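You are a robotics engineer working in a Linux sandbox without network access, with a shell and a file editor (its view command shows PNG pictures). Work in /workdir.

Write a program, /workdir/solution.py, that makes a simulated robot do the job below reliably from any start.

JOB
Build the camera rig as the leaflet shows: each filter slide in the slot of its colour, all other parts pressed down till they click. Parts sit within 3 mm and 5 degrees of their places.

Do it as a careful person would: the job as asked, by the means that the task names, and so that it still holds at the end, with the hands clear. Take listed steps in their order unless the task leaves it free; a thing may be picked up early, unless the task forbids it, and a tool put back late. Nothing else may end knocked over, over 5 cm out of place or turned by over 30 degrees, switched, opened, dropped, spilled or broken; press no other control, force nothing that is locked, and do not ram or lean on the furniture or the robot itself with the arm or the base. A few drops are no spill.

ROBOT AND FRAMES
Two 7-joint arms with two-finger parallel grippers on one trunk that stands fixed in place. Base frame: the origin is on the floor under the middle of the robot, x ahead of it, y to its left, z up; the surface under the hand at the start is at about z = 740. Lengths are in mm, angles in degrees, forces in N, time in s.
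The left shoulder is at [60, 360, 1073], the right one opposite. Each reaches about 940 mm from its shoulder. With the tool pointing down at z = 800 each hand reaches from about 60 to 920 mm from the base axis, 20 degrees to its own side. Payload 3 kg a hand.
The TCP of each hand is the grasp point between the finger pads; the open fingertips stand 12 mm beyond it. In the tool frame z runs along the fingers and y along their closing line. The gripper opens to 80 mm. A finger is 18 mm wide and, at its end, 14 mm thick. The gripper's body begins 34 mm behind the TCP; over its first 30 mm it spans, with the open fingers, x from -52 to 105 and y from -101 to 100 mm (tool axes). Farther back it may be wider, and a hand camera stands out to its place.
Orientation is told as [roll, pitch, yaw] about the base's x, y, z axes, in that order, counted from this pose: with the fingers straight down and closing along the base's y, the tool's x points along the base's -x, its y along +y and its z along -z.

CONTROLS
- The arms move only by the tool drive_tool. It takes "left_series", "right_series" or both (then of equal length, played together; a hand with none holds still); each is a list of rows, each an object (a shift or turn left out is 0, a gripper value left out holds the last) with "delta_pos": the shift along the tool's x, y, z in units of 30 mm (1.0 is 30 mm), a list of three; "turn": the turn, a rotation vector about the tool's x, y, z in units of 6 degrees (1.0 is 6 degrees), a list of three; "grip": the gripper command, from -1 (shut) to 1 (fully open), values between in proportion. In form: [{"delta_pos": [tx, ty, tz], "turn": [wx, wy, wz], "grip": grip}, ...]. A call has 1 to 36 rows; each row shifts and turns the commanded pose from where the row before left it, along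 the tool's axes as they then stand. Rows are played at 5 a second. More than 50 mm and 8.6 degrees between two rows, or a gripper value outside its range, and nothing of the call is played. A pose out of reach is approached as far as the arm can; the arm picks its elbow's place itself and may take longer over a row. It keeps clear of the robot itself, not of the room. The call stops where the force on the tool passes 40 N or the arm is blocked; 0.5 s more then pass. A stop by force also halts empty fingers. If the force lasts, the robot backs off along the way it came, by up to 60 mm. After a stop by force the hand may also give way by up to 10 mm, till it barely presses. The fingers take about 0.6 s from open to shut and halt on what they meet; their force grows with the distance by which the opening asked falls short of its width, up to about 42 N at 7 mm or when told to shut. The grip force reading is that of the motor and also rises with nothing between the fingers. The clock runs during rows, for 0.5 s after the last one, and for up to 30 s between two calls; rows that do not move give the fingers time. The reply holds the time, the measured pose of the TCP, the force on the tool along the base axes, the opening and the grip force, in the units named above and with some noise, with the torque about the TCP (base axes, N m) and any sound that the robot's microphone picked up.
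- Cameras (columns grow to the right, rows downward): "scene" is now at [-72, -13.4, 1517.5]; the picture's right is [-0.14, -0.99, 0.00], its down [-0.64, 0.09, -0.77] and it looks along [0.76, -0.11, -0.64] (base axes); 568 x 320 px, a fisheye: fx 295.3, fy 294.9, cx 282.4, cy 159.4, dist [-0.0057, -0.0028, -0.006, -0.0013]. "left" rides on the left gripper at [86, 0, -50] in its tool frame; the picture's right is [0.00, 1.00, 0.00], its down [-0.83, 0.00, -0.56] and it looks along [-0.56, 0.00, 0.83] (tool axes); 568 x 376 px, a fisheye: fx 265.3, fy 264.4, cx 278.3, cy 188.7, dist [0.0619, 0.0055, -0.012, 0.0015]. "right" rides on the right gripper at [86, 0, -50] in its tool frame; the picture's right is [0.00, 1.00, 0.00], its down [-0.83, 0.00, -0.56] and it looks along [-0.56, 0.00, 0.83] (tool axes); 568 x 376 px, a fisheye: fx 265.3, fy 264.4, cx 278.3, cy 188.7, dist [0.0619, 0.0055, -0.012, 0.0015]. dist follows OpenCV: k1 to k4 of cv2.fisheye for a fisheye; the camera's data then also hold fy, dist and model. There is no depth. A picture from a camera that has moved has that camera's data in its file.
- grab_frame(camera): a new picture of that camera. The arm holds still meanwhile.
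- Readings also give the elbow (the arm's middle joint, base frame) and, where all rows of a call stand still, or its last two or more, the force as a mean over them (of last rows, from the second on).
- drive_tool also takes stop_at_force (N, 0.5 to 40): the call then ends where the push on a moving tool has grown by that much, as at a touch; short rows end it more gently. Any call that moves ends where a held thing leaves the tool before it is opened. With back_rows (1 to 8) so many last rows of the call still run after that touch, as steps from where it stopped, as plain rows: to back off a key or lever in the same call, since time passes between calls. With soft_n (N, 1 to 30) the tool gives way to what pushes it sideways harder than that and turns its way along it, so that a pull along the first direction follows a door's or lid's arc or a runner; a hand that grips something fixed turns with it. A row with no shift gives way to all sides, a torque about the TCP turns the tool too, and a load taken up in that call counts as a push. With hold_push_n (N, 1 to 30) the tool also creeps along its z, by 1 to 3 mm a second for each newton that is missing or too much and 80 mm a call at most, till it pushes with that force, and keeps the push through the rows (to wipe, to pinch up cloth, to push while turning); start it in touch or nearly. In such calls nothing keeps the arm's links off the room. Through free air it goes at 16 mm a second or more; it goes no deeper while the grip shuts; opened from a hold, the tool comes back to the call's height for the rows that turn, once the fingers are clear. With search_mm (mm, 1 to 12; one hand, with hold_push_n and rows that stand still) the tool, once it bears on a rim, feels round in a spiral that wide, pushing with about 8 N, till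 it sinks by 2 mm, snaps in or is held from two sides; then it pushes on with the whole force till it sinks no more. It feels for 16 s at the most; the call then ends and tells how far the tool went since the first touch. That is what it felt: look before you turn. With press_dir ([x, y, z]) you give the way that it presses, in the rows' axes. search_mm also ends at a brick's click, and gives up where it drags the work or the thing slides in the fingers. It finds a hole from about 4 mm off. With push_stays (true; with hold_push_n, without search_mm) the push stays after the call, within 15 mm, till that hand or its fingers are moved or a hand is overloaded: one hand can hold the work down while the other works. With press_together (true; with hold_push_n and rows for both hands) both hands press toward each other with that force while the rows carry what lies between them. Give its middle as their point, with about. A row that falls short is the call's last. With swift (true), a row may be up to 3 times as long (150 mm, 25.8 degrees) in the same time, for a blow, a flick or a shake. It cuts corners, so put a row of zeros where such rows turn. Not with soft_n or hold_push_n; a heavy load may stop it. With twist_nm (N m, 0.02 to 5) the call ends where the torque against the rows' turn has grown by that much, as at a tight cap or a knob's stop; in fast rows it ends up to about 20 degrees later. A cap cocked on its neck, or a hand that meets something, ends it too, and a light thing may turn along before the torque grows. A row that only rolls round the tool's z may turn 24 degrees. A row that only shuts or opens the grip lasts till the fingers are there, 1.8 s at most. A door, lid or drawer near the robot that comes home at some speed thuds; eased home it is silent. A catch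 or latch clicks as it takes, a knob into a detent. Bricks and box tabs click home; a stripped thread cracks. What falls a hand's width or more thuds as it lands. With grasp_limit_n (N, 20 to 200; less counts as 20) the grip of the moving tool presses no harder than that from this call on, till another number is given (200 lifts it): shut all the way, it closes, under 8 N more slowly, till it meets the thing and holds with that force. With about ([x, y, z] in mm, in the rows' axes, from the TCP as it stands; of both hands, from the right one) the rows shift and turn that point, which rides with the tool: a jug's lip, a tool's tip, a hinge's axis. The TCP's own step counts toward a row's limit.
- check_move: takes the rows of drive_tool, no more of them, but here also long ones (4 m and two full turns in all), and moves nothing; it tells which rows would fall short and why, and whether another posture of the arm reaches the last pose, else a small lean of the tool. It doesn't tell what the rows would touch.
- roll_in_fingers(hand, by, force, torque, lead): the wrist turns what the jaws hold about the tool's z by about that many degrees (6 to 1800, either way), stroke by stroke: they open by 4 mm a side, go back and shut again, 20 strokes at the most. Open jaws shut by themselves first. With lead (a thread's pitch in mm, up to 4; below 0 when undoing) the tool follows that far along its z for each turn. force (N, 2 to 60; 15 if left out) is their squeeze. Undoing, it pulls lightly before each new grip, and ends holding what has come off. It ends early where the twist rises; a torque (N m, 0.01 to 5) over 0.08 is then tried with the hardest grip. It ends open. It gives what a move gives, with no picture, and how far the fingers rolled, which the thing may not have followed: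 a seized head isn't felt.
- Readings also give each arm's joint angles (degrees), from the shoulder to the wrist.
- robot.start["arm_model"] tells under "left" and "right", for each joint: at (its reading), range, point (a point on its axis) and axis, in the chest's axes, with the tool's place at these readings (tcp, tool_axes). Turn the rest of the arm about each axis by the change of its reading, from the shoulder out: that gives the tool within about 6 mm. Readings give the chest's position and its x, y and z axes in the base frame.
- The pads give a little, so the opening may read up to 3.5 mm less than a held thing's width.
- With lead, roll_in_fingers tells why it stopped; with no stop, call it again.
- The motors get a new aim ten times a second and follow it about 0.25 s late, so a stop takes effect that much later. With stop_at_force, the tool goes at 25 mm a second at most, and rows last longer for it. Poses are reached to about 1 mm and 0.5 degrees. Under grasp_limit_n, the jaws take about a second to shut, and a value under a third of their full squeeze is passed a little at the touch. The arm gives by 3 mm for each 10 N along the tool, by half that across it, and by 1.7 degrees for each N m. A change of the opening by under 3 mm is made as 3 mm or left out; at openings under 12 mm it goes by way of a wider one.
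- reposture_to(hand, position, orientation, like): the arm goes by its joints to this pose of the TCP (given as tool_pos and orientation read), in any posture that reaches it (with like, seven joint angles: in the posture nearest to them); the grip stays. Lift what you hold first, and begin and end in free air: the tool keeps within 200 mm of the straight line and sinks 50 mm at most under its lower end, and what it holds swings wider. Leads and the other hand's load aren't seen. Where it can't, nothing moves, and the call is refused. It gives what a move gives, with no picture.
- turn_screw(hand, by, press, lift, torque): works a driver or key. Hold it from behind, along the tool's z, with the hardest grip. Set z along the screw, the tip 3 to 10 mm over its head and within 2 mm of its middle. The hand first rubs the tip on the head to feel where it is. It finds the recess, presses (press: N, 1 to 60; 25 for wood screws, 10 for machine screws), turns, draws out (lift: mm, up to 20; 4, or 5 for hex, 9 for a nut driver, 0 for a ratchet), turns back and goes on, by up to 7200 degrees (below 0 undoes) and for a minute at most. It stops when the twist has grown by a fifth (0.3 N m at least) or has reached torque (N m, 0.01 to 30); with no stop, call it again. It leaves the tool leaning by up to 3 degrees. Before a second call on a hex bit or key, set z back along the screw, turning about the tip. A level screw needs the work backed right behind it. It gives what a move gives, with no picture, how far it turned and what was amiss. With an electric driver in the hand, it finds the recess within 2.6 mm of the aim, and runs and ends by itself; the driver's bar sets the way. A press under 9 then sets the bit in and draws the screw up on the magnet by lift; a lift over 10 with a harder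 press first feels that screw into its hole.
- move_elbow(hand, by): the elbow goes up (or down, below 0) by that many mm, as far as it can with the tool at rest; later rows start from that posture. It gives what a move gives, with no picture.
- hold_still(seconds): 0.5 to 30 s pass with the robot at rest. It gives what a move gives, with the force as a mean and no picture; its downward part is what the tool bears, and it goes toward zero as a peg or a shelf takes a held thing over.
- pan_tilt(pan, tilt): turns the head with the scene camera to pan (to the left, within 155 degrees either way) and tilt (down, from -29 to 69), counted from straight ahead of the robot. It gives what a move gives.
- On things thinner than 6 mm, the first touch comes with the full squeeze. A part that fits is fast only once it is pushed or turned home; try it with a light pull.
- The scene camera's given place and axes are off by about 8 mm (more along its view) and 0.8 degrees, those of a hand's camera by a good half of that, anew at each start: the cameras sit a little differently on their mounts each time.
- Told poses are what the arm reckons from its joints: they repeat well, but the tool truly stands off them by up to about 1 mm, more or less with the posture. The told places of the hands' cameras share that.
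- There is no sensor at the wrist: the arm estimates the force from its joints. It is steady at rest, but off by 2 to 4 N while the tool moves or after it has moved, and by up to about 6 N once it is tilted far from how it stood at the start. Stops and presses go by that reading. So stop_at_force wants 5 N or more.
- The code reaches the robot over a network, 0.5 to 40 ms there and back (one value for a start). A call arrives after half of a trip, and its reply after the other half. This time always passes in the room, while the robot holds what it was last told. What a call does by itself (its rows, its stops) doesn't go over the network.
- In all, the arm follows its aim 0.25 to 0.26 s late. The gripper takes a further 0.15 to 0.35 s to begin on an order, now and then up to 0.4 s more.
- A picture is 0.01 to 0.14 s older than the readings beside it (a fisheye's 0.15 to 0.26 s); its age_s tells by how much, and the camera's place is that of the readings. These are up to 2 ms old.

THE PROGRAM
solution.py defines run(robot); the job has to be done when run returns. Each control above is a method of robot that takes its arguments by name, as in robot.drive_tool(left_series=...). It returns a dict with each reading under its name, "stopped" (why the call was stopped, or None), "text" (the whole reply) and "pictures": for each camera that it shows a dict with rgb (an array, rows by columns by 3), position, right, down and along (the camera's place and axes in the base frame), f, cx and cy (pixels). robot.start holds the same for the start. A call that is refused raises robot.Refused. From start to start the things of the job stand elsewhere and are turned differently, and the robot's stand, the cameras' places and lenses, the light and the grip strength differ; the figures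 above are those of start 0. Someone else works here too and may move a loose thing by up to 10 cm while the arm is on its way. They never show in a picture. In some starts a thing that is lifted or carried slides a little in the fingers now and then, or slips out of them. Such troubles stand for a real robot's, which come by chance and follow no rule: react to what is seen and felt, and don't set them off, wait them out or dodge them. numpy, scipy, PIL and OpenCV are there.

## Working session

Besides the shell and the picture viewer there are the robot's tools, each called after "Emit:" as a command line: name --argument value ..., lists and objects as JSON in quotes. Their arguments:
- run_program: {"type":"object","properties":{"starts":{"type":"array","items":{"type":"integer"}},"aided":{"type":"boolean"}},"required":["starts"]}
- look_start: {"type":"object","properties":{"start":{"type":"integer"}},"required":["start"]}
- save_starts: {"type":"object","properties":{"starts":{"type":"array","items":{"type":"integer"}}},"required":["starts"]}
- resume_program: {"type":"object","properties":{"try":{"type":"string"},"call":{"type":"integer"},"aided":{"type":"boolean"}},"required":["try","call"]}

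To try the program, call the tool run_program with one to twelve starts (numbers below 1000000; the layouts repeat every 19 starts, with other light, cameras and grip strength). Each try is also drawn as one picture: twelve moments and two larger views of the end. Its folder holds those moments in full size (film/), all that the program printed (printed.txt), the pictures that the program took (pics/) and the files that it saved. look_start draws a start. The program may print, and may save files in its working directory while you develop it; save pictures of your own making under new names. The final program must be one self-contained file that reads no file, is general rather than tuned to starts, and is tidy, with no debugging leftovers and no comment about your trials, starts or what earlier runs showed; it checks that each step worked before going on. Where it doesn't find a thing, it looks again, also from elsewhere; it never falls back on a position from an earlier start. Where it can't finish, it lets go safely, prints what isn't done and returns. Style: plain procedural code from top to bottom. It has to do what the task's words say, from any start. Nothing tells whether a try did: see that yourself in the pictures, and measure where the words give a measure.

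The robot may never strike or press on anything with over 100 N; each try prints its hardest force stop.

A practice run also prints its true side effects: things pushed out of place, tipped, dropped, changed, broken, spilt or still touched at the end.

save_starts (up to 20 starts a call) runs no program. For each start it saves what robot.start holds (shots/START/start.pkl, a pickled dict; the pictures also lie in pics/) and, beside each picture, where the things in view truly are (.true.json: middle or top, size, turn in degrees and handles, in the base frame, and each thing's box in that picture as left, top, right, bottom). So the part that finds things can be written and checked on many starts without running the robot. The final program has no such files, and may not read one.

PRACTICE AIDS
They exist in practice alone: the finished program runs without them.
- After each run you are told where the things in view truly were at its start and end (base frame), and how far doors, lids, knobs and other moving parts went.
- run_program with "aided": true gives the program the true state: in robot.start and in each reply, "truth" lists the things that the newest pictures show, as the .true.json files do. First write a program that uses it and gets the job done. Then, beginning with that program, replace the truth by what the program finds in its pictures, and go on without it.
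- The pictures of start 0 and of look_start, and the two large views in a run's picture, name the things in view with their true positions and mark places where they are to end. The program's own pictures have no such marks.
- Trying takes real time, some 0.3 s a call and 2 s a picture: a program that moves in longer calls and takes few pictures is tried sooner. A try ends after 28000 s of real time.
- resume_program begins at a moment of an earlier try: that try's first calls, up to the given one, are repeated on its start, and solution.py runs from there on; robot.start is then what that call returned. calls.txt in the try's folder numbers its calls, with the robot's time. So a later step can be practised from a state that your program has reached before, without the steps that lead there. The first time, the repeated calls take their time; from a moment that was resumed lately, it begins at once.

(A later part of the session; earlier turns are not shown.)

Emit:
run_program --starts '[65,67,68,69,71,72,73,74,75,76,77,78]' --aided true

```text
start 65: the program ran to its end; ended at 1060 s after 742 calls; force stops 0; side effects: none; picture: runs/024_start65/film.png
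truly, at the start (base frame, mm): camera table stand middle [632.0, -9.0, 764.0], turned -91.0 degrees; orange filter slide middle [540.0, -532.0, 794.0], turned -65.0 degrees; blue filter slide middle [520.0, -488.0, 794.0], turned -65.0 degrees; box camera middle [489.0, 312.0, 768.0], turned -15.0 degrees; block battery middle [458.0, 2.0, 758.0], turned -17.0 degrees; matte box middle [569.0, -315.0, 767.0], turned 45.0 degrees; carrying handle middle [758.0, -83.0, 756.0], turned 48.0 degrees; field monitor middle [812.0, -415.0, 751.0], turned 67.0 degrees; slotted holder middle [530.0, -510.0, 750.0], turned -65.0 degrees
truly, at the end (base frame, mm): camera table stand middle [632.0, -9.0, 764.0], turned -91.0 degrees; orange filter slide middle [630.0, -111.0, 836.0], turned -91.0 degrees; blue filter slide middle [629.0, -131.0, 836.0], turned -92.0 degrees; box camera middle [631.0, -24.0, 821.0], turned -92.0 degrees; block battery middle [634.0, 93.0, 810.0], turned 89.0 degrees; matte box middle [629.0, -130.0, 820.0], turned -91.0 degrees; carrying handle middle [632.0, 11.0, 879.0], turned -92.0 degrees; field monitor middle [631.0, -17.0, 934.0], turned -91.0 degrees; slotted holder middle [530.0, -510.0, 750.0], turned -65.0 degrees
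truly, parts that move: light switch rocker turns from -7 (shut) to 7 (open) degrees: 7 at the start, 7 to 7 on the way, 7 at the end
off camera True [-10.    0.6  43.4   1. ]
off battery True [-101.     0.1   35.5    1. ]
off matte box True [111.9   0.5  34.2   1. ]
off blue slide True [122.5   0.2  47.7   1. ]
off orange slide True [101.1  -0.7  46.8   1. ]
the right hand missed the handle; trying again
the right hand missed the handle; trying again
off handle True [-14.7   0.  114.4   1. ]
the right arm finds no free way; trying again
off monitor True [  8.5  -0.3 158.    1. ]
The rig is built.
clock 1059.7 calls 742 cpu 199.226484344

start 67: the program ran to its end; ended at 908 s after 645 calls; force stops 0; side effects: none; picture: runs/024_start67/film.png
truly, at the start (base frame, mm): camera table stand middle [523.0, -61.0, 764.0], turned 159.0 degrees; orange filter slide middle [612.0, -598.0, 794.0], turned -98.0 degrees; blue filter slide middle [618.0, -550.0, 794.0], turned -98.0 degrees; box camera middle [722.0, 177.0, 768.0], turned 3.0 degrees; block battery middle [827.0, 65.0, 758.0], turned -2.0 degrees; matte box middle [397.0, -421.0, 767.0], turned -90.0 degrees; carrying handle middle [811.0, 293.0, 756.0], turned 115.0 degrees; field monitor middle [570.0, -283.0, 751.0], turned 39.0 degrees; leaflet middle [820.0, -215.0, 873.0], turned -92.0 degrees; slotted holder middle [615.0, -574.0, 750.0], turned -98.0 degrees
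truly, at the end (base frame, mm): camera table stand middle [523.0, -61.0, 764.0], turned 159.0 degrees; orange filter slide middle [427.0, -23.0, 836.0], turned -21.0 degrees; blue filter slide middle [409.0, -17.0, 836.0], turned -21.0 degrees; box camera middle [509.0, -55.0, 821.0], turned 159.0 degrees; block battery middle [618.0, -98.0, 810.0], turned 159.0 degrees; matte box middle [410.0, -17.0, 820.0], turned 159.0 degrees; carrying handle middle [541.0, -68.0, 879.0], turned 159.0 degrees; field monitor middle [515.0, -58.0, 934.0], turned 159.0 degrees; slotted holder middle [615.0, -574.0, 750.0], turned -98.0 degrees
truly, parts that move: light switch rocker turns from -7 (shut) to 7 (open) degrees: 7 at the start, 7 to 7 on the way, 7 at the end
off camera True [-10.   -0.   43.3   1. ]
off battery True [-103.     0.2   35.7    1. ]
off matte box True [112.7  -0.1  35.1   1. ]
off blue slide True [124.2   0.1  47.7   1. ]
off orange slide True [104.2  -0.7  47.5   1. ]
off handle True [-14.9  -0.4 114.4   1. ]
off monitor True [  8.6  -2.7 157.8   1. ]
The rig is built.
clock 908.0 calls 645 cpu 160.623946417

start 68: the program ran to its end; ended at 795 s after 561 calls; force stops 0; side effects: none; picture: runs/024_start68/film.png
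truly, at the start (base frame, mm): camera table stand middle [643.0, -8.0, 764.0], turned -39.0 degrees; orange filter slide middle [745.0, -396.0, 794.0], turned -88.0 degrees; blue filter slide middle [743.0, -348.0, 794.0], turned -88.0 degrees; box camera middle [530.0, 373.0, 768.0], turned 165.0 degrees; block battery middle [431.0, 99.0, 758.0], turned 131.0 degrees; matte box middle [457.0, -265.0, 767.0], turned -56.0 degrees; carrying handle middle [682.0, 268.0, 756.0], turned 45.0 degrees; field monitor middle [516.0, -518.0, 751.0], turned -100.0 degrees
truly, at the end (base frame, mm): camera table stand middle [643.0, -8.0, 764.0], turned -39.0 degrees; orange filter slide middle [722.0, -72.0, 836.0], turned -39.0 degrees; blue filter slide middle [737.0, -84.0, 836.0], turned -39.0 degrees; box camera middle [654.0, -17.0, 821.0], turned -39.0 degrees; block battery middle [563.0, 57.0, 810.0], turned 140.0 degrees; matte box middle [736.0, -84.0, 820.0], turned -39.0 degrees; carrying handle middle [627.0, 5.0, 879.0], turned -39.0 degrees; field monitor middle [649.0, -13.0, 934.0], turned -39.0 degrees
off camera True [-9.8  0.2 43.5  1. ]
off battery True [-102.5    0.3   35.5    1. ]
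off matte box True [111.2   0.3  35.2   1. ]
off blue slide True [120.8   0.1  47.5   1. ]
off orange slide True [102.1  -0.4  47.3   1. ]
off handle True [-13.8  -0.1 115.9   1. ]
off monitor True [  9.1  -0.8 159.5   1. ]
The rig is built.
clock 795.1 calls 561 cpu 142.527393817

start 69: the program ran to its end; ended at 1025 s after 747 calls; force stops 2, the hardest at 40 N; side effects: none; picture: runs/024_start69/film.png
truly, at the start (base frame, mm): camera table stand middle [529.0, -85.0, 764.0], turned -45.0 degrees; orange filter slide middle [560.0, -439.0, 794.0], turned -78.0 degrees; blue filter slide middle [550.0, -392.0, 794.0], turned -78.0 degrees; box camera middle [604.0, 155.0, 768.0], turned 91.0 degrees; block battery middle [834.0, 295.0, 758.0], turned 66.0 degrees; matte box middle [574.0, -293.0, 784.0], turned -109.0 degrees; carrying handle middle [462.0, 257.0, 756.0], turned -96.0 degrees; field monitor middle [692.0, -433.0, 751.0], turned -3.0 degrees; slotted holder middle [555.0, -415.0, 750.0], turned -78.0 degrees; leaflet middle [843.0, 5.0, 873.0], turned -90.0 degrees
truly, at the end (base frame, mm): camera table stand middle [529.0, -86.0, 764.0], turned -45.0 degrees; orange filter slide middle [602.0, -157.0, 836.0], turned -45.0 degrees; blue filter slide middle [616.0, -170.0, 836.0], turned -45.0 degrees; box camera middle [540.0, -96.0, 821.0], turned -45.0 degrees; block battery middle [456.0, -14.0, 810.0], turned 135.0 degrees; matte box middle [615.0, -170.0, 820.0], turned -44.0 degrees; carrying handle middle [515.0, -71.0, 879.0], turned -45.0 degrees; field monitor middle [535.0, -91.0, 934.0], turned -45.0 degrees; slotted holder middle [555.0, -415.0, 750.0], turned -78.0 degrees
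off camera True [-9.9  0.3 43.2  1. ]
the left arm was stopped on its way; trying again
the left arm was stopped on its way; trying again
the left hand missed the battery; trying again
the left hand missed the battery; trying again
off battery True [-102.    -0.    35.3    1. ]
off matte box True [112.2  -0.3  35.1   1. ]
off blue slide True [119.8   0.2  48.2   1. ]
off orange slide True [101.2   0.9  47.1   1. ]
off handle True [-14.4  -0.4 114.6   1. ]
off monitor True [  8.6  -0.2 158.4   1. ]
The rig is built.
clock 1024.6 calls 747 cpu 174.151646102

start 71: the program ran to its end; ended at 912 s after 649 calls; force stops 0; side effects: none; picture: runs/024_start71/film.png
truly, at the start (base frame, mm): camera table stand middle [594.0, 128.0, 764.0], turned -170.0 degrees; orange filter slide middle [578.0, -434.0, 794.0], turned -118.0 degrees; blue filter slide middle [600.0, -391.0, 794.0], turned -118.0 degrees; box camera middle [670.0, 464.0, 768.0], turned 74.0 degrees; block battery middle [828.0, 393.0, 758.0], turned -24.0 degrees; matte box middle [597.0, -115.0, 767.0], turned -126.0 degrees; carrying handle middle [494.0, 336.0, 756.0], turned -100.0 degrees; field monitor middle [763.0, -98.0, 751.0], turned -23.0 degrees; slotted holder middle [589.0, -412.0, 750.0], turned -118.0 degrees
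truly, at the end (base frame, mm): camera table stand middle [594.0, 128.0, 764.0], turned -170.0 degrees; orange filter slide middle [492.0, 112.0, 836.0], turned 9.0 degrees; blue filter slide middle [474.0, 108.0, 836.0], turned 10.0 degrees; box camera middle [579.0, 126.0, 821.0], turned -170.0 degrees; block battery middle [694.0, 145.0, 810.0], turned -171.0 degrees; matte box middle [475.0, 108.0, 820.0], turned -170.0 degrees; carrying handle middle [613.0, 132.0, 879.0], turned -170.0 degrees; field monitor middle [586.0, 127.0, 934.0], turned -170.0 degrees; slotted holder middle [589.0, -412.0, 750.0], turned -118.0 degrees
off camera True [-10.4  -0.1  43.5   1. ]
the battery is not where it was; trying again
off battery True [-102.7    0.1   35.5    1. ]
off matte box True [112.5  -0.2  35.2   1. ]
off blue slide True [122.4   0.1  47.8   1. ]
off orange slide True [103.4  -0.5  47.9   1. ]
off handle True [-15.3  -0.6 114.5   1. ]
off monitor True [  8.2  -1.7 158.3   1. ]
The rig is built.
clock 912.0 calls 649 cpu 167.246173799

start 72: the program ran to its end; ended at 868 s after 632 calls; force stops 0; side effects: none; picture: runs/024_start72/film.png
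truly, at the start (base frame, mm): camera table stand middle [521.0, -174.0, 764.0], turned 40.0 degrees; orange filter slide middle [639.0, -505.0, 794.0], turned -73.0 degrees; blue filter slide middle [626.0, -459.0, 794.0], turned -73.0 degrees; box camera middle [555.0, 147.0, 768.0], turned -11.0 degrees; block battery middle [699.0, 258.0, 758.0], turned 37.0 degrees; matte box middle [736.0, -305.0, 767.0], turned 1.0 degrees; carrying handle middle [738.0, 102.0, 756.0], turned -73.0 degrees; field monitor middle [734.0, -94.0, 751.0], turned 141.0 degrees; slotted holder middle [633.0, -482.0, 750.0], turned -73.0 degrees
truly, at the end (base frame, mm): camera table stand middle [521.0, -174.0, 764.0], turned 40.0 degrees; orange filter slide middle [600.0, -109.0, 836.0], turned 40.0 degrees; blue filter slide middle [614.0, -97.0, 836.0], turned 40.0 degrees; box camera middle [532.0, -165.0, 821.0], turned 40.0 degrees; block battery middle [442.0, -239.0, 810.0], turned -140.0 degrees; matte box middle [613.0, -97.0, 820.0], turned 40.0 degrees; carrying handle middle [505.0, -187.0, 879.0], turned 40.0 degrees; field monitor middle [527.0, -169.0, 934.0], turned 40.0 degrees; slotted holder middle [633.0, -482.0, 750.0], turned -73.0 degrees
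off camera True [-9.4  0.5 43.6  1. ]
off battery True [-101.7    0.1   35.5    1. ]
off matte box True [112.2   0.2  35.2   1. ]
off blue slide True [119.6  -0.1  47.5   1. ]
off orange slide True [102.    0.1  48.4   1. ]
off handle True [-15.6  -0.  114.6   1. ]
off monitor True [  8.2  -0.3 158.5   1. ]
The rig is built.
clock 867.9 calls 632 cpu 152.461675535

start 73: the program ran to its end; ended at 868 s after 623 calls; force stops 0; side effects: none; picture: runs/024_start73/film.png
truly, at the start (base frame, mm): camera table stand middle [517.0, -2.0, 764.0], turned -153.0 degrees; orange filter slide middle [640.0, -389.0, 794.0], turned -108.0 degrees; blue filter slide middle [655.0, -343.0, 794.0], turned -108.0 degrees; box camera middle [483.0, 283.0, 768.0], turned -162.0 degrees; block battery middle [671.0, 486.0, 758.0], turned -138.0 degrees; matte box middle [587.0, -210.0, 767.0], turned -155.0 degrees; carrying handle middle [803.0, 100.0, 756.0], turned -13.0 degrees; field monitor middle [737.0, -29.0, 751.0], turned -91.0 degrees; slotted holder middle [647.0, -366.0, 750.0], turned -108.0 degrees
truly, at the end (base frame, mm): camera table stand middle [517.0, -2.0, 764.0], turned -153.0 degrees; orange filter slide middle [427.0, -49.0, 836.0], turned -152.0 degrees; blue filter slide middle [410.0, -58.0, 836.0], turned -152.0 degrees; box camera middle [504.0, -8.0, 821.0], turned -153.0 degrees; block battery middle [608.0, 45.0, 810.0], turned 28.0 degrees; matte box middle [410.0, -57.0, 820.0], turned -152.0 degrees; carrying handle middle [535.0, 8.0, 879.0], turned -153.0 degrees; field monitor middle [510.0, -5.0, 934.0], turned -153.0 degrees; slotted holder middle [648.0, -366.0, 750.0], turned -109.0 degrees
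off camera True [-10.3  -1.   43.3   1. ]
off battery True [-102.4    0.    35.4    1. ]
off matte box True [111.9   0.3  35.2   1. ]
the blue slide has left the fingers; trying again
off blue slide True [119.2   0.3  48.    1. ]
off orange slide True [101.7  -0.1  47.    1. ]
off handle True [-14.8   0.  113.9   1. ]
off monitor True [  8.1  -0.  158.4   1. ]
The rig is built.
clock 868.2 calls 623 cpu 150.103926921

start 74: the program ran to its end; ended at 1240 s after 895 calls; force stops 0; side effects: none; picture: runs/024_start74/film.png
truly, at the start (base frame, mm): camera table stand middle [535.0, -41.0, 764.0], turned 7.0 degrees; orange filter slide middle [678.0, -566.0, 794.0], turned -71.0 degrees; blue filter slide middle [662.0, -520.0, 794.0], turned -71.0 degrees; box camera middle [739.0, 143.0, 768.0], turned 84.0 degrees; block battery middle [499.0, 143.0, 758.0], turned 78.0 degrees; matte box middle [673.0, -280.0, 767.0], turned 116.0 degrees; carrying handle middle [615.0, 345.0, 756.0], turned -47.0 degrees; field monitor middle [657.0, -417.0, 751.0], turned -102.0 degrees; slotted holder middle [670.0, -543.0, 750.0], turned -71.0 degrees; leaflet middle [924.0, -150.0, 873.0], turned -90.0 degrees
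truly, at the end (base frame, mm): camera table stand middle [535.0, -40.0, 764.0], turned 7.0 degrees; orange filter slide middle [637.0, -27.0, 836.0], turned 7.0 degrees; blue filter slide middle [655.0, -25.0, 836.0], turned 7.0 degrees; box camera middle [550.0, -38.0, 821.0], turned 8.0 degrees; block battery middle [435.0, -54.0, 810.0], turned -172.0 degrees; matte box middle [655.0, -25.0, 820.0], turned 7.0 degrees; carrying handle middle [515.0, -43.0, 879.0], turned 8.0 degrees; field monitor middle [543.0, -39.0, 934.0], turned 7.0 degrees
truly, parts that move: light switch rocker turns from -7 (shut) to 7 (open) degrees: 7 at the start, 7 to 7 on the way, 7 at the end
the camera has left the fingers; trying again
the camera has left the fingers; trying again
the camera has left the fingers; trying again
the camera has left the fingers; trying again
off camera True [-10.1   0.1  42.9   1. ]
off battery True [-101.9    0.1   35.9    1. ]
off matte box True [112.3  -0.3  35.1   1. ]
off blue slide True [119.8  -0.5  47.3   1. ]
off orange slide True [102.4  -0.1  47.8   1. ]
the handle did not go home; trying again
off handle True [-15.   -1.1 114.5   1. ]
off monitor True [  7.7  -0.5 158.9   1. ]
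The rig is built.
clock 1240.2 calls 895 cpu 219.130478618

start 75: the program ran to its end; ended at 1007 s after 707 calls; force stops 0; side effects: none; picture: runs/024_start75/film.png
truly, at the start (base frame, mm): camera table stand middle [633.0, 43.0, 764.0], turned -16.0 degrees; orange filter slide middle [547.0, -468.0, 794.0], turned -78.0 degrees; blue filter slide middle [537.0, -421.0, 794.0], turned -78.0 degrees; box camera middle [655.0, 263.0, 768.0], turned 168.0 degrees; block battery middle [814.0, 337.0, 758.0], turned -8.0 degrees; matte box middle [526.0, -267.0, 767.0], turned 98.0 degrees; carrying handle middle [699.0, -139.0, 756.0], turned 120.0 degrees; field monitor middle [683.0, -283.0, 751.0], turned -145.0 degrees; slotted holder middle [542.0, -445.0, 750.0], turned -78.0 degrees
truly, at the end (base frame, mm): camera table stand middle [633.0, 43.0, 764.0], turned -16.0 degrees; orange filter slide middle [731.0, 15.0, 836.0], turned -16.0 degrees; blue filter slide middle [750.0, 10.0, 836.0], turned -17.0 degrees; box camera middle [647.0, 39.0, 821.0], turned -16.0 degrees; block battery middle [535.0, 72.0, 810.0], turned 164.0 degrees; matte box middle [749.0, 10.0, 820.0], turned -16.0 degrees; carrying handle middle [614.0, 49.0, 879.0], turned -16.0 degrees; field monitor middle [641.0, 41.0, 934.0], turned -17.0 degrees; slotted holder middle [542.0, -445.0, 750.0], turned -78.0 degrees
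truly, parts that move: light switch rocker turns from -7 (shut) to 7 (open) degrees: 7 at the start, 7 to 7 on the way, 7 at the end
off camera True [-10.5  -0.5  43.4   1. ]
off battery True [-101.9    0.1   35.     1. ]
off matte box True [112.5   0.   35.4   1. ]
off blue slide True [120.6   0.4  47.7   1. ]
off orange slide True [100.9   0.5  47.3   1. ]
off handle True [-15.    0.3 114.6   1. ]
the left hand missed the monitor; trying again
the left hand missed the monitor; trying again
the monitor has shifted in the fingers; trying again
off monitor True [  8.7   1.6 158.5   1. ]
The rig is built.
clock 1007.1 calls 707 cpu 177.910435881

start 76: the program ran to its end; ended at 853 s after 590 calls; force stops 0; side effects: none; picture: runs/024_start76/film.png
truly, at the start (base frame, mm): camera table stand middle [554.0, 2.0, 764.0], turned 3.0 degrees; orange filter slide middle [615.0, -493.0, 794.0], turned -83.0 degrees; blue filter slide middle [610.0, -445.0, 794.0], turned -83.0 degrees; box camera middle [470.0, 250.0, 768.0], turned 168.0 degrees; block battery middle [689.0, 312.0, 758.0], turned -146.0 degrees; matte box middle [828.0, -399.0, 767.0], turned 79.0 degrees; carrying handle middle [781.0, -116.0, 756.0], turned 106.0 degrees; field monitor middle [679.0, -268.0, 751.0], turned 161.0 degrees; slotted holder middle [613.0, -469.0, 750.0], turned -83.0 degrees
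truly, at the end (base frame, mm): camera table stand middle [554.0, 2.0, 764.0], turned 3.0 degrees; orange filter slide middle [656.0, 8.0, 836.0], turned 3.0 degrees; blue filter slide middle [675.0, 8.0, 836.0], turned 2.0 degrees; box camera middle [569.0, 3.0, 821.0], turned 3.0 degrees; block battery middle [452.0, -2.0, 810.0], turned -177.0 degrees; matte box middle [674.0, 8.0, 820.0], turned 2.0 degrees; carrying handle middle [534.0, 1.0, 879.0], turned 3.0 degrees; field monitor middle [562.0, 3.0, 934.0], turned 3.0 degrees; slotted holder middle [613.0, -469.0, 750.0], turned -83.0 degrees
the camera is not where it was; trying again
off camera True [-9.  -0.5 42.6  1. ]
off battery True [-102.     0.1   35.6    1. ]
off matte box True [112.   -0.2  35.3   1. ]
off blue slide True [118.7  -0.   47.3   1. ]
off orange slide True [102.4   0.1  46.9   1. ]
off handle True [-15.3   0.5 114.4   1. ]
off monitor True [  8.1   0.  158.9   1. ]
The rig is built.
clock 852.9 calls 590 cpu 156.808208611

start 77: the program ran to its end; ended at 855 s after 622 calls; force stops 0; side effects: none; picture: runs/024_start77/film.png
truly, at the start (base frame, mm): camera table stand middle [576.0, -51.0, 764.0], turned 162.0 degrees; orange filter slide middle [603.0, -423.0, 794.0], turned -108.0 degrees; blue filter slide middle [618.0, -378.0, 794.0], turned -108.0 degrees; box camera middle [591.0, 220.0, 768.0], turned 153.0 degrees; block battery middle [817.0, 343.0, 758.0], turned 33.0 degrees; matte box middle [592.0, -238.0, 767.0], turned -107.0 degrees; carrying handle middle [704.0, 103.0, 756.0], turned 9.0 degrees; field monitor middle [742.0, -414.0, 751.0], turned -109.0 degrees; slotted holder middle [611.0, -401.0, 750.0], turned -108.0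 degrees; leaflet middle [884.0, -73.0, 873.0], turned -85.0 degrees
truly, at the end (base frame, mm): camera table stand middle [576.0, -51.0, 764.0], turned 162.0 degrees; orange filter slide middle [479.0, -18.0, 836.0], turned -18.0 degrees; blue filter slide middle [460.0, -12.0, 836.0], turned -18.0 degrees; box camera middle [562.0, -46.0, 821.0], turned 162.0 degrees; block battery middle [673.0, -82.0, 810.0], turned 162.0 degrees; matte box middle [461.0, -13.0, 820.0], turned 162.0 degrees; carrying handle middle [595.0, -57.0, 879.0], turned 162.0 degrees; field monitor middle [568.0, -48.0, 934.0], turned 162.0 degrees; slotted holder middle [611.0, -401.0, 750.0], turned -108.0 degrees
off camera True [-10.   -0.8  43.4   1. ]
off battery True [-103.5    0.6   35.3    1. ]
off matte box True [112.8  -0.4  35.    1. ]
off blue slide True [122.8  -0.1  47.    1. ]
off orange slide True [103.2  -0.4  47.    1. ]
off handle True [-14.8   0.2 114.4   1. ]
off monitor True [  8.4   0.1 158.6   1. ]
The rig is built.
clock 855.0 calls 622 cpu 149.41749506

start 78: the program ran to its end; ended at 926 s after 651 calls; force stops 0; side effects: none; picture: runs/024_start78/film.png
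truly, at the start (base frame, mm): camera table stand middle [545.0, -84.0, 764.0], turned 86.0 degrees; orange filter slide middle [575.0, -430.0, 794.0], turned -83.0 degrees; blue filter slide middle [570.0, -382.0, 794.0], turned -83.0 degrees; box camera middle [468.0, 176.0, 768.0], turned 13.0 degrees; block battery middle [827.0, 175.0, 758.0], turned -25.0 degrees; matte box middle [729.0, -127.0, 767.0], turned 112.0 degrees; carrying handle middle [599.0, 190.0, 756.0], turned -85.0 degrees; field monitor middle [815.0, -447.0, 751.0], turned -10.0 degrees; slotted holder middle [572.0, -406.0, 750.0], turned -83.0 degrees
truly, at the end (base frame, mm): camera table stand middle [545.0, -84.0, 764.0], turned 86.0 degrees; orange filter slide middle [551.0, 19.0, 836.0], turned -94.0 degrees; blue filter slide middle [553.0, 38.0, 836.0], turned -94.0 degrees; box camera middle [546.0, -69.0, 821.0], turned 86.0 degrees; block battery middle [539.0, -185.0, 810.0], turned -94.0 degrees; matte box middle [553.0, 37.0, 820.0], turned 86.0 degrees; carrying handle middle [544.0, -104.0, 879.0], turned 86.0 degrees; field monitor middle [546.0, -76.0, 934.0], turned 86.0 degrees; slotted holder middle [572.0, -406.0, 750.0], turned -83.0 degrees
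the camera has left the fingers; trying again
off camera True [-9.4 -0.2 43.3  1. ]
off battery True [-102.5    0.1   35.5    1. ]
off matte box True [112.3   0.2  35.1   1. ]
off blue slide True [122.8  -0.2  47.4   1. ]
off orange slide True [104.5  -0.8  46.8   1. ]
the handle has left the fingers; trying again
off handle True [-15.4  -0.1 114.1   1. ]
off monitor True [  8.   -0.4 158.6   1. ]
The rig is built.
clock 925.8 calls 651 cpu 163.225781148
```

```bash
cd /workdir; n=$(grep -n "off camera" runs/024_start69/log.txt | cut -d: -f1); tail -n +$n runs/024_start69/log.txt | cut -c1-330 | head -75
```

```text
off camera True [-9.9  0.3 43.2  1. ]
   #254 t358 >> locate battery
   #260 MOVED leaflet [843.0, 5.0, 873.0] -90.0 0 -> [872.0, 27.0, 873.0] -96.0 0
   #264 find battery True 1.47/1.47/1.42 1 places [834.1 295.6 756.5] err [ 0.1  0.6 -1.5] tilt 90
   route battery 26 cost 9.3 left [ 0.  0. 14.] o63 c2.8 -> right [ 0.  0. 56.] o74 c0.9 tilt 0
   #264 t373 >> pick_up battery
   #265 t376 left reposture_to {}  pos [826.3 277.4 887.5] F [ 3.9 -1.1  2.4] T [ 10.  34. -21.] w 80.0 g 0 | stops so far: 1, the hardest at 40 N stopped (left hand): the force on the tool passed its limit at 40 N (the readings are from after the stop)
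the left arm was stopped on its way; trying again
   #265 t376 >> locate battery
   #273 find battery True 1.53/1.53/1.43 1 places [833.7 295.7 756.5] err [-0.3  0.7 -1.5] tilt 90
   route battery 26 cost 9.3 left [ 0.  0. 14.] o63 c2.8 -> right [ 0.  0. 56.] o74 c0.9 tilt 0
   #273 t385 >> pick_up battery
   #275 POSTURE [10.  51.1 -5.1 70.7  2.3 54.9 60.1] [10.9 56.8 -7.7 64.   8.  59.5 69. ]
   #275 t389 left reposture_to {}  pos [824.  277.5 875.8] F [ 3.  -1.7 -1.3] T [ 20.  13. -23.] w 80.0 g 0 | stops so far: 2, the hardest at 40 N stopped (left hand): the force on the tool passed its limit at 40 N (the readings are from after the stop)
the left arm was stopped on its way; trying again
   #275 t389 >> locate battery
   #279 MOVED leaflet [873.0, 27.0, 873.0] -96.0 0 -> [877.0, 29.0, 873.0] -97.0 0
   #283 find battery True 1.50/1.47/1.44 1 places [834.1 295.8 756.7] err [ 0.1  0.8 -1.3] tilt 90
   route battery 26 cost 9.3 left [ 0.  0. 14.] o63 c2.8 -> right [ 0.  0. 56.] o74 c0.9 tilt 0
   #283 t398 >> pick_up battery
   #286 t404 left drive_tool {} grip pos [825.4 277.7 846.7] F [ 1.6 -1.2  0.4] T [ 9.  6. -7.] w 62.9 g 0 | stops so far: 2, the hardest at 40 N
   #288 MOVED block battery [834.0, 295.0, 758.0] 66.0 90 -> [834.0, 295.0, 758.0] 70.0 90
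   #288 MOVED leaflet [877.0, 29.0, 873.0] -97.0 0 -> [891.0, 30.0, 873.0] -101.0 0
   #288 track l battery 0.77/0.80 W101 d [-0.4 -0.1  0.7] [-0.3  0.2  0.6] err [-0.2  0.7 -0.6] tilt 90
   #290 MOVED leaflet [891.0, 30.0, 873.0] -101.0 0 -> [905.0, 24.0, 873.0] -104.0 0
   #290 track l battery 0.81/0.83 W108 d [0.2 0.5 0. ] [0.1 0.  0.5] err [-1.   0.2 -0.6] tilt 90
   #291 t408 left drive_tool {'stop_at_force': 10}  pos [825.9 277.2 797. ] F [-2.   0.5  1.3] T [-10. -31. -20.] w 62.9 g 0 | stops so far: 2, the hardest at 40 N stopped in row 3 (left hand): the force on the tool changed by as much as was asked
   #292 t409 left drive_tool {'stop_at_force': 10}  pos [826.4 277.6 796. ] F [-3.2  1.6  1.4] T [-34. -25. -24.] w 62.9 g 0 | stops so far: 2, the hardest at 40 N stopped in row 3 (left hand): the force on the tool changed by as much as was asked
   #293 t410 left drive_tool {} grip pos [825.9 278.1 797.5] F [-2.8  1.6  2.5] T [-33. -33. -29.] w 62.9 g 0 | stops so far: 2, the hardest at 40 N
the left hand missed the battery; trying again
   #295 t413 >> locate battery
   #299 t419 left drive_tool {} grip pos [822.2 314.8 906.9] F [ 1.5 -1.4 -0.6] T [ 19.   4. -25.] w 80.0 g 0 | stops so far: 2, the hardest at 40 N
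   #306 find battery True 1.57/1.57/1.51 1 places [834.3 296.4 756.9] err [-0.7  0.4 -1.1] tilt 90
   route battery 27 cost 9.6 left [ 0.  0. 14.] o63 c3.0 -> right [-5.  0. 56.] o74 c0.9 tilt 0
   #306 t427 >> pick_up battery
   #309 t432 left drive_tool {} grip pos [817.1 256.2 843.6] F [ 1.5  1.2 -0.5] T [-12.   1. -17.] w 62.9 g 0 | stops so far: 2, the hardest at 40 N
   #311 track l battery 0.83/0.83 W99 d [-0.2  0.2  0.1] [0. 0. 0.] err [-0.9  0.6 -0.9] tilt 90
   #313 track l battery 0.88/0.90 W96 d [-0.1  0.   0.5] [0.2 0.4 0.1] err [-0.9  0.7 -0.5] tilt 90
   #314 t436 left drive_tool {'stop_at_force': 10}  pos [822.9 268.4 793.8] F [-1.2 -1.7  0.8] T [  7. -32. -26.] w 62.9 g 0 | stops so far: 2, the hardest at 40 N stopped in row 3 (left hand): the force on the tool changed by as much as was asked
   #315 t437 left drive_tool {'stop_at_force': 10}  pos [823.3 268.1 793. ] F [-0.5 -0.7 -0.6] T [ 19.  -8. -30.] w 62.9 g 0 | stops so far: 2, the hardest at 40 N stopped in row 3 (left hand): the force on the tool changed by as much as was asked
   #316 t438 left drive_tool {} grip pos [823.2 268.1 793.2] F [-0.9 -1.4  0. ] T [ 14. -21. -39.] w 62.9 g 0 | stops so far: 2, the hardest at 40 N
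the left hand missed the battery; trying again
   #318 t441 >> locate battery
   #322 t448 left drive_tool {} grip pos [819.3 312.5 907.5] F [ 1.1 -2.9  1. ] T [21. -4. -4.] w 80.0 g 0 | stops so far: 2, the hardest at 40 N
   #328 find battery True 1.53/1.53/1.44 1 places [834.4 296.3 756.8] err [-0.6  0.3 -1.2] tilt 90
   #328 t454 >> fetch battery
   #328 t454 >> draw_near battery
   #330 t464 left drive_tool {} grip pos [823.5 296.  876.2] F [ 2.  -2.1 -1. ] T [ 32.   6. -16.] w 0.0 g 26 | stops so far: 2, the hardest at 40 N
   #332 t468 left drive_tool {}  pos [842.  300.7 794.7] F [ 2.2 -0.9  0.6] T [ 13.   1. -10.] w 0.0 g 26 | stops so far: 2, the hardest at 40 N
   #333 t469 left drive_tool {}  pos [841.8 300.5 792.9] F [ 1.9 -1.5  0.5] T [ 17.  16. -16.] w 0.0 g 25 | stops so far: 2, the hardest at 40 N
   #334 t471 left drive_tool {}  pos [842.  300.8 790.8] F [ 1.6 -1.   0.9] T [ 12.   8. -10.] w 0.0 g 26 | stops so far: 2, the hardest at 40 N
   #335 t472 left drive_tool {}  pos [842.2 300.8 789.3] F [ 1.5 -0.7  1.8] T [15.  8.  8.] w 0.0 g 25 | stops so far: 2, the hardest at 40 N
   #336 t473 left drive_tool {}  pos [842.2 300.8 789.3] F [ 0.2 -0.5  4.4] T [14. 12.  8.] w 0.0 g 26 | stops so far: 2, the hardest at 40 N
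   #337 t474 left drive_tool {}  pos [842.2 300.7 789.3] F [-1.3 -0.5  7.5] T [14. 16.  8.] w 0.0 g 26 | stops so far: 2, the hardest at 40 N
   #338 t480 left drive_tool {'hold_push_n': 7}  pos [702.8 298.9 789.4] F [2.6 0.9 5.8] T [ -4.   7. -17.] w 0.0 g 26 | stops so far: 2, the hardest at 40 N
   #339 t482 >> locate battery
   #343 t488 left drive_tool {} grip pos [678.9 311.  906.7] F [ 2.3 -1.7  0.1] T [ 19.  23. -18.] w 79.7 g 0 | stops so far: 2, the hardest at 40 N
   #345 MOVED block battery [835.0, 296.0, 758.0] 71.0 90 -> [696.0, 294.0, 758.0] 68.0 90
   #349 find battery True 1.58/1.58/1.50 1 places [695.4 294.7 757. ] err [-0.6  0.7 -1. ] tilt 90
   route battery 43 cost 7.1 left [-5.  0. 56.] o63 c3.4 -> left [-5.  0. 56.] o74 c3.8 tilt 45
   #349 t494 >> pick_up battery
   #353 t501 left drive_tool {} grip pos [727.2 374.1 824.6] F [ 2.7 -1.9 -0.9] T [  6.  12. -27.] w 62.9 g 0 | stops so far: 2, the hardest at 40 N
   #355 track l battery 0.62/0.64 W104 d [-0.8 -0.3  0.2] [0.  0.  0.4] err [-1.4  0.4 -0.8] tilt 90
   #357 track l battery 0.76/0.83 W87 d [0.1 0.2 0.6] [ 0.7 -0.1 -0.1] err [-1.3  0.6 -0.1] tilt 90
   #358 t506 left drive_tool {'stop_at_force': 10}  pos [702.2 314.4 763.1] F [ 2.9 -1.1 -0.2] T [ 11.  31. -36.] w 62.9 g 0 | stops so far: 2, the hardest at 40 N
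   #359 t507 left drive_tool {} grip pos [702.5 314.6 763.4] F [ 2.7 -0.6  0.9] T [ 32.  14. -18.] w 51.8 g 33 | stops so far: 2, the hardest at 40 N
   #362 track l battery 0.81/0.82 W67 d [-0.9 -0.2  0.2] [-0.2  0.2  0.2] err [-1.2  0.4 -0.3] tilt 90
   route battery 1 cost 4.6 left [-6. -1. 57.] o63 c0.0 -> left [-6. -1. 57.] o63 c4.6 tilt 46
   #362 t510 >> set_in battery
   #375 track lr stand 0.46/0.46 W153+499 d [ 0.6  0.4 -0.1] [ 0.  0. -0.] err [ 0.3 -0.3 -0.6] tilt 0
   #375 track lr battery 0.65/0.65 W59+52 d [ 0.3 -0.3 -0.2] [0.2 0.4 0. ] err [0.6 0.6 0.3] tilt 0
   calib stand err [ 0.2 -0.3 -0.6] tilt 0 battery err [0.4 0.4 0.3] tilt 0 [-0.2 -0.1  0.1  0.  -0.  -0. ] [-0.2  0.2 -0.3  0.  -0.   0. ]
   #378 track lr stand 0.41/0.42 W174+477 d [-0.1 -0.2  0. ] [ 0.   0.1 -0.2] err [ 0.1 -0.5 -0.6] tilt 0
   #378 track lr battery 0.51/0.51 W45+60 d [0.3 0.2 0.1] [ 0.1  0.1 -0. ] err [ 0.8 -0.  -0.4] tilt 0
   calib stand err [ 0.1 -0.5 -0.6] tilt 0 battery err [ 0.7 -0.1 -0.4] tilt 0 [-0.2 -0.  -0.   0.  -0.  -0. ] [-0.1  0.2 -0.3  0.  -0.   0. ]
```

```bash
cd /workdir; n=$(grep -n "off handle" runs/024_start75/log.txt | cut -d: -f1); tail -n +$n runs/024_start75/log.txt | cut -c1-230 | head -56
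```

```text
off handle True [-15.    0.3 114.6   1. ]
   #504 t706 >> locate monitor
   #516 find monitor True 1.63/1.63/1.40 1 places [ 683.7 -283.2  752.1] err [ 0.7 -0.2  1.1] tilt 94
   route monitor 22 cost 11.3 right [34.  9. 42.] o69 c4.2 -> left [-10.   0.  58.] o38 c1.1 tilt 15
   #516 t726 >> pick_up monitor
   #520 t732 right drive_tool {} grip pos [ 629.5 -304.3  847.6] F [ 0.7 -1.8  0.6] T [15. 11. 15.] w 68.8 g 0 | 
   #522 track r monitor 0.82/0.87 W105 d [ 0.1  0.5 -0.3] [ 0.3 -0.6  0. ] err [0.8 0.3 0.7] tilt 94
   #524 track r monitor 0.65/0.65 W108 d [-0.   0.4  0.5] [-0.  -0.  -0.1] err [0.8 0.7 1.2] tilt 94
   #525 t737 right drive_tool {'stop_at_force': 10}  pos [ 652.4 -296.4  759.4] F [ 1.4 -1.   1.9] T [-5. 17.  3.] w 68.8 g 0 | 
   #526 t739 right drive_tool {} grip pos [ 652.5 -295.6  759.6] F [ 0.3 -0.2 -0.3] T [-3. -1.  0.] w 57.7 g 28 | 
   #529 track r monitor 0.38/0.50/0.36/0.39/0.33/0.82/0.46/0.05 W55 d [ -1.4  -2.1 -11.8] [-9.9 14.1 -1.4] err [ -1.2  -1.3 -10.3] tilt 94
   route monitor 1 cost 7.0 right [35. 10. 42.] o69 c0.0 -> left [-10.   0.  58.] o38 c1.1 tilt 15
   #529 t742 >> hand_over monitor
   #534 track r monitor 0.63/0.64 W51 d [ 0.4  0.4 -0. ] [-0.  0.  0.] err [-4.9  7.  -4.7] tilt 30
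   #537 t755 left drive_tool {} grip pos [412.6 -64.6 964.1] F [ 1.3  1.4 -1.2] T [ -4.  42. -12.] w 37.7 g 0 | 
   #539 track l monitor 0.04/0.06 W65 d [0. 0. 0.] [0. 0. 0.] err [-4.9  7.1 -4.7] tilt 30
   #540 track lr monitor 0.31/0.31/0.10/0.28/0.31/0.13/0.16/0.08 W65+50 d [ 0.1  0.1 -0.1] [-0.  0. -0.] err [-4.7  7.2 -4.8] tilt 30
   #542 track l monitor 0.02/0.01 W71 d [0. 0. 0.] [0. 0. 0.] err [-4.6  7.1 -4.8] tilt 30
   #543 track lr monitor 0.29/0.29/0.11/0.34/0.23/0.13/0.16/0.08 W71+45 d [ 0.1  0.  -0.1] [-0.  0. -0.] err [-4.6  7.1 -4.9] tilt 30
   #544 t760 left drive_tool {'stop_at_force': 10}  pos [430.4 -94.4 910.4] F [ 1.3  1.8 -1.6] T [-15.  22. -10.] w 37.7 g 0 | stopped in row 6 (left hand): the force on the tool changed by as much as was asked
   #545 t761 left drive_tool {'stop_at_force': 10}  pos [431.3 -95.8 907. ] F [ 1.5  1.7 -1. ] T [-6. 24. -5.] w 37.8 g 0 | stopped in row 3 (left hand): the force on the tool changed by as much as was asked
   #546 t762 left drive_tool {} grip pos [431.6 -95.8 906.9] F [ 1.6  1.7 -0.8] T [-5. 40. -4.] w 37.7 g 0 | 
the left hand missed the monitor; trying again
   route monitor 1 cost 7.2 right [36. 10. 42.] o69 c0.0 -> left [-10.   0.  58.] o38 c1.5 tilt 30
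   #548 t765 >> hand_over monitor
   #554 track r monitor 0.65/0.64 W53 d [ 0.1 -0.   0.2] [-0.  -0.2 -0. ] err [-2.3  7.6 -6.3] tilt 42
   #559 t783 left drive_tool {} grip pos [430.    3.5 963.6] F [ 0.6  0.1 -1.9] T [ 3. 21. -1.] w 37.7 g 0 | 
   #561 track l monitor 0.03/0.10 W57 d [0. 0. 0.] [0. 0. 0.] err [-2.3  7.5 -6.3] tilt 42
   #562 track lr monitor 0.32/0.32/0.21/0.28/0.33/0.07/0.14/0.05 W57+48 d [-0.1 -0.   0. ] [ 0. -0. -0.] err [-2.3  7.4 -6.3] tilt 42
   #564 track l monitor 0.07/0.14 W44 d [0. 0. 0.] [0. 0. 0.] err [-2.2  7.3 -6.3] tilt 42
   #565 track lr monitor 0.32/0.32/0.25/0.21/0.41/0.19/0.14/0.06 W44+35 d [-0.  0.  0.] [-0.  -0.1 -0. ] err [-2.3  7.3 -6.3] tilt 42
   #566 t789 left drive_tool {'stop_at_force': 10}  pos [434.2 -42.6 923.3] F [ 1.   0.9 -1.8] T [-4. 14. -5.] w 37.7 g 0 | stopped in row 5 (left hand): the force on the tool changed by as much as was asked
   #567 t790 left drive_tool {'stop_at_force': 10}  pos [433.8 -45.8 920.3] F [ 0.2  2.1 -1.5] T [-8. 19. -5.] w 37.8 g 0 | stopped in row 3 (left hand): the force on the tool changed by as much as was asked
   #568 t791 left drive_tool {} grip pos [433.9 -45.7 920.3] F [ 0.3  2.5 -1.3] T [-12.  17.   1.] w 37.7 g 0 | 
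the left hand missed the monitor; trying again
   route monitor 1 cost 7.6 right [36. 10. 42.] o69 c0.0 -> left [-10.   0.  58.] o38 c1.2 tilt 15
   #570 t794 >> hand_over monitor
   #577 track r monitor 0.50/0.53 W61 d [-0.1  0.1 -0.2] [0.  0.2 0. ] err [-1.9  3.9 -9.1] tilt 77
   #582 t812 left drive_tool {} grip pos [ 414.5 -127.3  929.8] F [ 2.5  4.2 -1.3] T [  5.  30. -42.] w 37.7 g 0 | 
   #584 track l monitor 0.13/0.18 W46 d [0. 0. 0.] [0. 0. 0.] err [-2.4  3.7 -9.2] tilt 77
   #585 track lr monitor 0.27/0.35/0.19/0.49/0.49/0.12/0.19/0.08 W53+65 d [ 3.8 -1.7 10.8] [16.2 -0.1 -4.2] err [1.4 2.1 1.7] tilt 77
the monitor has shifted in the fingers; trying again
   #586 t814 >> put_down monitor
   route monitor 33 cost 12.1 right [-34.   9.  42.] o69 c4.4 -> left [10.  0. 58.] o38 c1.6 tilt 15
   route monitor 42 cost 12.0 right [34.  9. 42.] o69 c4.7 -> left [-10.   0.  58.] o38 c1.3 tilt 15
   route monitor 41 cost 12.1 right [34.  9. 42.] o69 c4.6 -> left [-10.   0.  58.] o38 c1.6 tilt 30
   route monitor 43 cost 12.2 left [-34.   9.  42.] o69 c4.6 -> right [10.  0. 58.] o38 c1.6 tilt 15
   route monitor 31 cost 12.1 right [-34.   9.  42.] o69 c4.5 -> left [10.  0. 58.] o38 c1.6 tilt 15
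   route monitor 36 cost 12.1 right [-34.   9.  42.] o69 c4.5 -> left [10.  0. 58.] o38 c1.6 tilt 15
   route monitor 40 cost 12.0 right [-34.   9.  42.] o69 c4.4 -> left [10.  0. 58.] o38 c1.6 tilt 15
   route monitor 41 cost 12.3 right [34.  9. 42.] o69 c4.6 -> left [-10.   0.  58.] o38 c1.3 tilt 15
   route monitor 28 cost 12.0 right [-34.   9.  42.] o69 c4.4 -> left [10.  0. 58.] o38 c1.6 tilt 15
   #593 t841 right drive_tool {}  pos [ 666.7 -264.3  769.9] F [0.9 0.1 0.5] T [  2. -11.  21.] w 57.7 g 28 | 
   #594 t842 right drive_tool {}  pos [ 667.  -264.4  767.5] F [-0.5  0.3  2.6] T [-25. -27.   8.] w 57.7 g 28 | 
   #595 t843 right drive_tool {}  pos [ 666.8 -264.3  766.1] F [ 0.6 -0.8  2.3] T [-12. -10.   5.] w 57.7 g 28 | 
   #596 t845 right drive_tool {}  pos [ 667.1 -263.5  763.9] F [-0.4 -1.4  0.6] T [  2. -28.   6.] w 57.7 g 28 | 
```

```bash
cd /workdir; head -22 runs/024_start69/log.txt | cut -c1-250; grep -n "leaflet" runs/024_start69/log.txt | cut -c1-200; echo; grep "find leaflet\|MOVED leaflet" runs/02[2-4]_*/log.txt | sed 's/runs\///; s/\/log.txt: *//' | cut -c1-200
```

```text
   #32 find stand True 1.30/1.09 24 places [528.8 -85.8 760.7] err [-0.2 -0.8 -3.3] tilt 0
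   #32 find leaflet False 0.82/0.76/0.74 24 places  
   #64 find leaflet False 0.93/0.90/0.82 24 places  
   #94 find leaflet False 0.88/0.88/0.86 24 places  
   #125 find leaflet True 0.91/0.90/0.85 24 places [469.  567.4 783.2] err [-374.   562.4  -89.8] tilt 0
   #136 POSTURE [  1.6   4.7  19.5 127.5  11.4  48.4 -97. ] [ -7.    5.   28.2 127.5  10.2  48.4 -96. ]
   calib stand err [-0.3 -0.1 -0.3] tilt 0 [-2.1  0.6 -6.2 -0.1  0.4 -0.1] [ 0.5 -2.3 -1.7 -0.1  0.2  0.2]
   #152 find blue slide False 0.87/0.62 3 places  
   #152 find orange slide True 1.07 7 places [ 553.  -439.2  793.7] err [-7.  -0.2 -0.3] tilt 0
   #152 find camera True 1.63/1.45/1.22 24 places [603.6 156.3 768. ] err [-0.4  1.3  0. ] tilt 90
   #152 find matte box True 1.42/0.95/0.90 22 places [ 573.6 -292.8  783.1] err [-0.4  0.2 -0.9] tilt 0
   #152 find monitor True 1.71/1.53/1.20 19 places [ 692.1 -433.1  747.7] err [ 0.1 -0.1 -3.3] tilt 94
   #152 find handle True 1.46/1.00/0.74 18 places [461.2 257.4 756.1] err [-0.8  0.4  0.1] tilt 90
   #152 find battery True 1.64/1.59/1.58 16 places [833.  295.9 757.3] err [-1.   0.9 -0.7] tilt 90
   #182 find blue slide True 1.47 2 places [ 549.6 -391.9  793.3] err [-0.4  0.1 -0.7] tilt 0
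   #182 t256 >> locate camera
   #191 find camera True 1.58/1.56/1.37 1 places [604.2 155.9 767.2] err [ 0.2  0.9 -0.8] tilt 90
   route camera 19 cost 10.0 left [43. 17. 36.] o80 c2.7 -> right [-15.   0.  58.] o78 c1.6 tilt 15
   #191 t274 >> pick_up camera
   #193 t281 left drive_tool {} grip pos [600.7 197.7 870.7] F [ 1.5 -0.9  0.6] T [37.  5. -7.] w 80.0 g 0 | 
   #195 track l camera 0.79/0.79 W180 d [-0.3 -0.6  0.3] [ 0.1 -0.   0.2] err [-0.1  0.2 -0.5] tilt 90
   #197 track l camera 0.70/0.70 W172 d [ 0.  -0.1  0.2] [0. 0. 0.] err [-0.1  0.1 -0.3] tilt 90
2:   #32 find leaflet False 0.82/0.76/0.74 24 places  
3:   #64 find leaflet False 0.93/0.90/0.82 24 places  
4:   #94 find leaflet False 0.88/0.88/0.86 24 places  
5:   #125 find leaflet True 0.91/0.90/0.85 24 places [469.  567.4 783.2] err [-374.   562.4  -89.8] tilt 0
62:   #260 MOVED leaflet [843.0, 5.0, 873.0] -90.0 0 -> [872.0, 27.0, 873.0] -96.0 0
76:   #279 MOVED leaflet [873.0, 27.0, 873.0] -96.0 0 -> [877.0, 29.0, 873.0] -97.0 0
82:   #288 MOVED leaflet [877.0, 29.0, 873.0] -97.0 0 -> [891.0, 30.0, 873.0] -101.0 0
84:   #290 MOVED leaflet [891.0, 30.0, 873.0] -101.0 0 -> [905.0, 24.0, 873.0] -104.0 0

022_start39#32 find leaflet True 1.30 24 places [ 816.4 -106.3  786. ] err [-67.6 -33.3 -87. ] tilt 0
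022_start41#32 find leaflet False 0.96/0.75/0.27 24 places  
022_start41#64 find leaflet False 0.92/0.87/0.87 24 places  
022_start41#94 find leaflet False 0.86/0.72/0.71 24 places  
022_start41#125 find leaflet True 0.94/0.93/0.83 24 places [481.  617.9 779.8] err [-436.   642.9  -93.2] tilt 0
022_start42#32 find leaflet True 1.20 20 places [847.7 -11.7 779.8] err [-71.3 -18.7 -93.2] tilt 0
022_start43#32 find leaflet True 1.46 23 places [854.8 -94.2 779.4] err [-75.2 -25.2 -93.6] tilt 0
022_start45#32 find leaflet True 1.39 21 places [883.9  34.7 785.6] err [-77.1 -18.3 -87.4] tilt 0
022_start46#31 find leaflet True 1.21/0.81/0.67 24 places [ 848.  -126.2  777.6] err [-76.  -26.2 -95.4] tilt 0
022_start48#32 find leaflet True 1.32/1.14/0.88 24 places [ 746.4 -237.8  780. ] err [-73.6 -22.8 -93. ] tilt 0
022_start49#32 find leaflet True 1.44 24 places [847.9  -5.7 785.6] err [-72.1 -23.7 -87.4] tilt 0
022_start50#32 find leaflet True 1.38/0.83 24 places [764.4 -24.1 789.3] err [-78.6 -29.1 -83.7] tilt 0
022_start52#32 find leaflet True 1.33 24 places [872.2 -50.9 778.7] err [-69.8 -25.9 -94.3] tilt 0
022_start53#32 find leaflet True 1.38 24 places [ 852.7 -188.3  775. ] err [-66.3 -25.3 -98. ] tilt 0
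022_start57#32 find leaflet True 1.26 24 places [887.  -65.3 776.6] err [-75.  -26.3 -96.4] tilt 0
023_start54#32 find leaflet True 1.32 24 places [905.4   3.4 779.9] err [-70.6 -21.6 -93.1] tilt 0
023_start55#32 find leaflet True 1.46 24 places [ 855.2 -171.   779.2] err [-68.8 -21.  -93.8] tilt 0
023_start56#32 find leaflet True 1.45 24 places [849.7 -78.2 773.6] err [-74.3 -23.2 -99.4] tilt 0
023_start58#32 find leaflet True 1.43 23 places [ 807.7 -103.6  785. ] err [-76.3 -30.6 -88. ] tilt 0
023_start59#32 find leaflet True 1.08 24 places [ 850.8 -184.3  779. ] err [-76.2 -35.3 -94. ] tilt 0
023_start60#32 find leaflet True 1.27 24 places [843.9 -42.2 776.1] err [-73.1 -17.2 -96.9] tilt 0
023_start61#31 find leaflet True 1.45 24 places [844.8 -15.6 781.8] err [-74.2 -22.6 -91.2] tilt 0
023_start62#32 find leaflet True 1.43 24 places [862.  -95.9 773. ] err [ -68.   -26.9 -100. ] tilt 0
023_start63#32 find leaflet True 1.20/0.98 24 places [835.2  35.8 787.3] err [-78.8 -32.2 -85.7] tilt 0
023_start64#32 find leaflet True 1.06/0.79/0.68 16 places [888.6  27.2 783.5] err [-72.4 -26.8 -89.5] tilt 0
023_start66#32 find leaflet True 1.26 24 places [903.5 -33.3 789.7] err [-70.5 -33.3 -83.3] tilt 0
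023_start70#32 find leaflet True 1.26/0.79 21 places [949.2  20.6 786.6] err [-74.8 -29.4 -86.4] tilt 0
024_start65#32 find leaflet False 0.88/0.82/0.69 24 places  
024_start65#64 find leaflet True 1.49/0.61 24 places [ 852.5 -126.6  786. ] err [-71.5 -26.6 -87. ] tilt 0
024_start67#31 find leaflet True 1.22/0.87 24 places [ 753.3 -232.5  776.3] err [-66.7 -17.5 -96.7] tilt 0
024_start68#32 find leaflet True 1.44 24 places [838.9  -3.8 789.1] err [-81.1 -21.8 -83.9] tilt 0
024_start69#32 find leaflet False 0.82/0.76/0.74 24 places  
024_start69#64 find leaflet False 0.93/0.90/0.82 24 places  
024_start69#94 find leaflet False 0.88/0.88/0.86 24 places  
024_start69#125 find leaflet True 0.91/0.90/0.85 24 places [469.  567.4 783.2] err [-374.   562.4  -89.8] tilt 0
024_start69#260 MOVED leaflet [843.0, 5.0, 873.0] -90.0 0 -> [872.0, 27.0, 873.0] -96.0 0
024_start69#279 MOVED leaflet [873.0, 27.0, 873.0] -96.0 0 -> [877.0, 29.0, 873.0] -97.0 0
024_start69#288 MOVED leaflet [877.0, 29.0, 873.0] -97.0 0 -> [891.0, 30.0, 873.0] -101.0 0
024_start69#290 MOVED leaflet [891.0, 30.0, 873.0] -101.0 0 -> [905.0, 24.0, 873.0] -104.0 0
024_start71#32 find leaflet True 1.49 24 places [871.8 -53.  783.8] err [-70.2 -28.  -89.2] tilt 0
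024_start72#31 find leaflet True 1.38 20 places [ 851.1 -190.3  777.6] err [-67.9 -27.3 -95.4] tilt 0
024_start73#32 find leaflet True 1.26/0.78/0.68 24 places [911.3   5.  777.6] err [-64.7 -20.  -95.4] tilt 0
024_start74#32 find leaflet True 1.38 24 places [ 842.8 -179.9  789.3] err [-81.2 -29.9 -83.7] tilt 0
024_start75#32 find leaflet True 1.34 24 places [848.6 -75.4 786.6] err [-75.4 -20.4 -86.4] tilt 0
024_start76#32 find leaflet True 1.37 24 places [890.5 -59.3 786.5] err [-71.5 -20.3 -86.5] tilt 0
024_start77#32 find leaflet True 1.40 23 places [ 809.8 -106.1  784.7] err [-74.2 -33.1 -88.3] tilt 0
024_start78#32 find leaflet True 1.26 22 places [ 848.7 -180.5  786.6] err [-78.3 -31.5 -86.4] tilt 0
```

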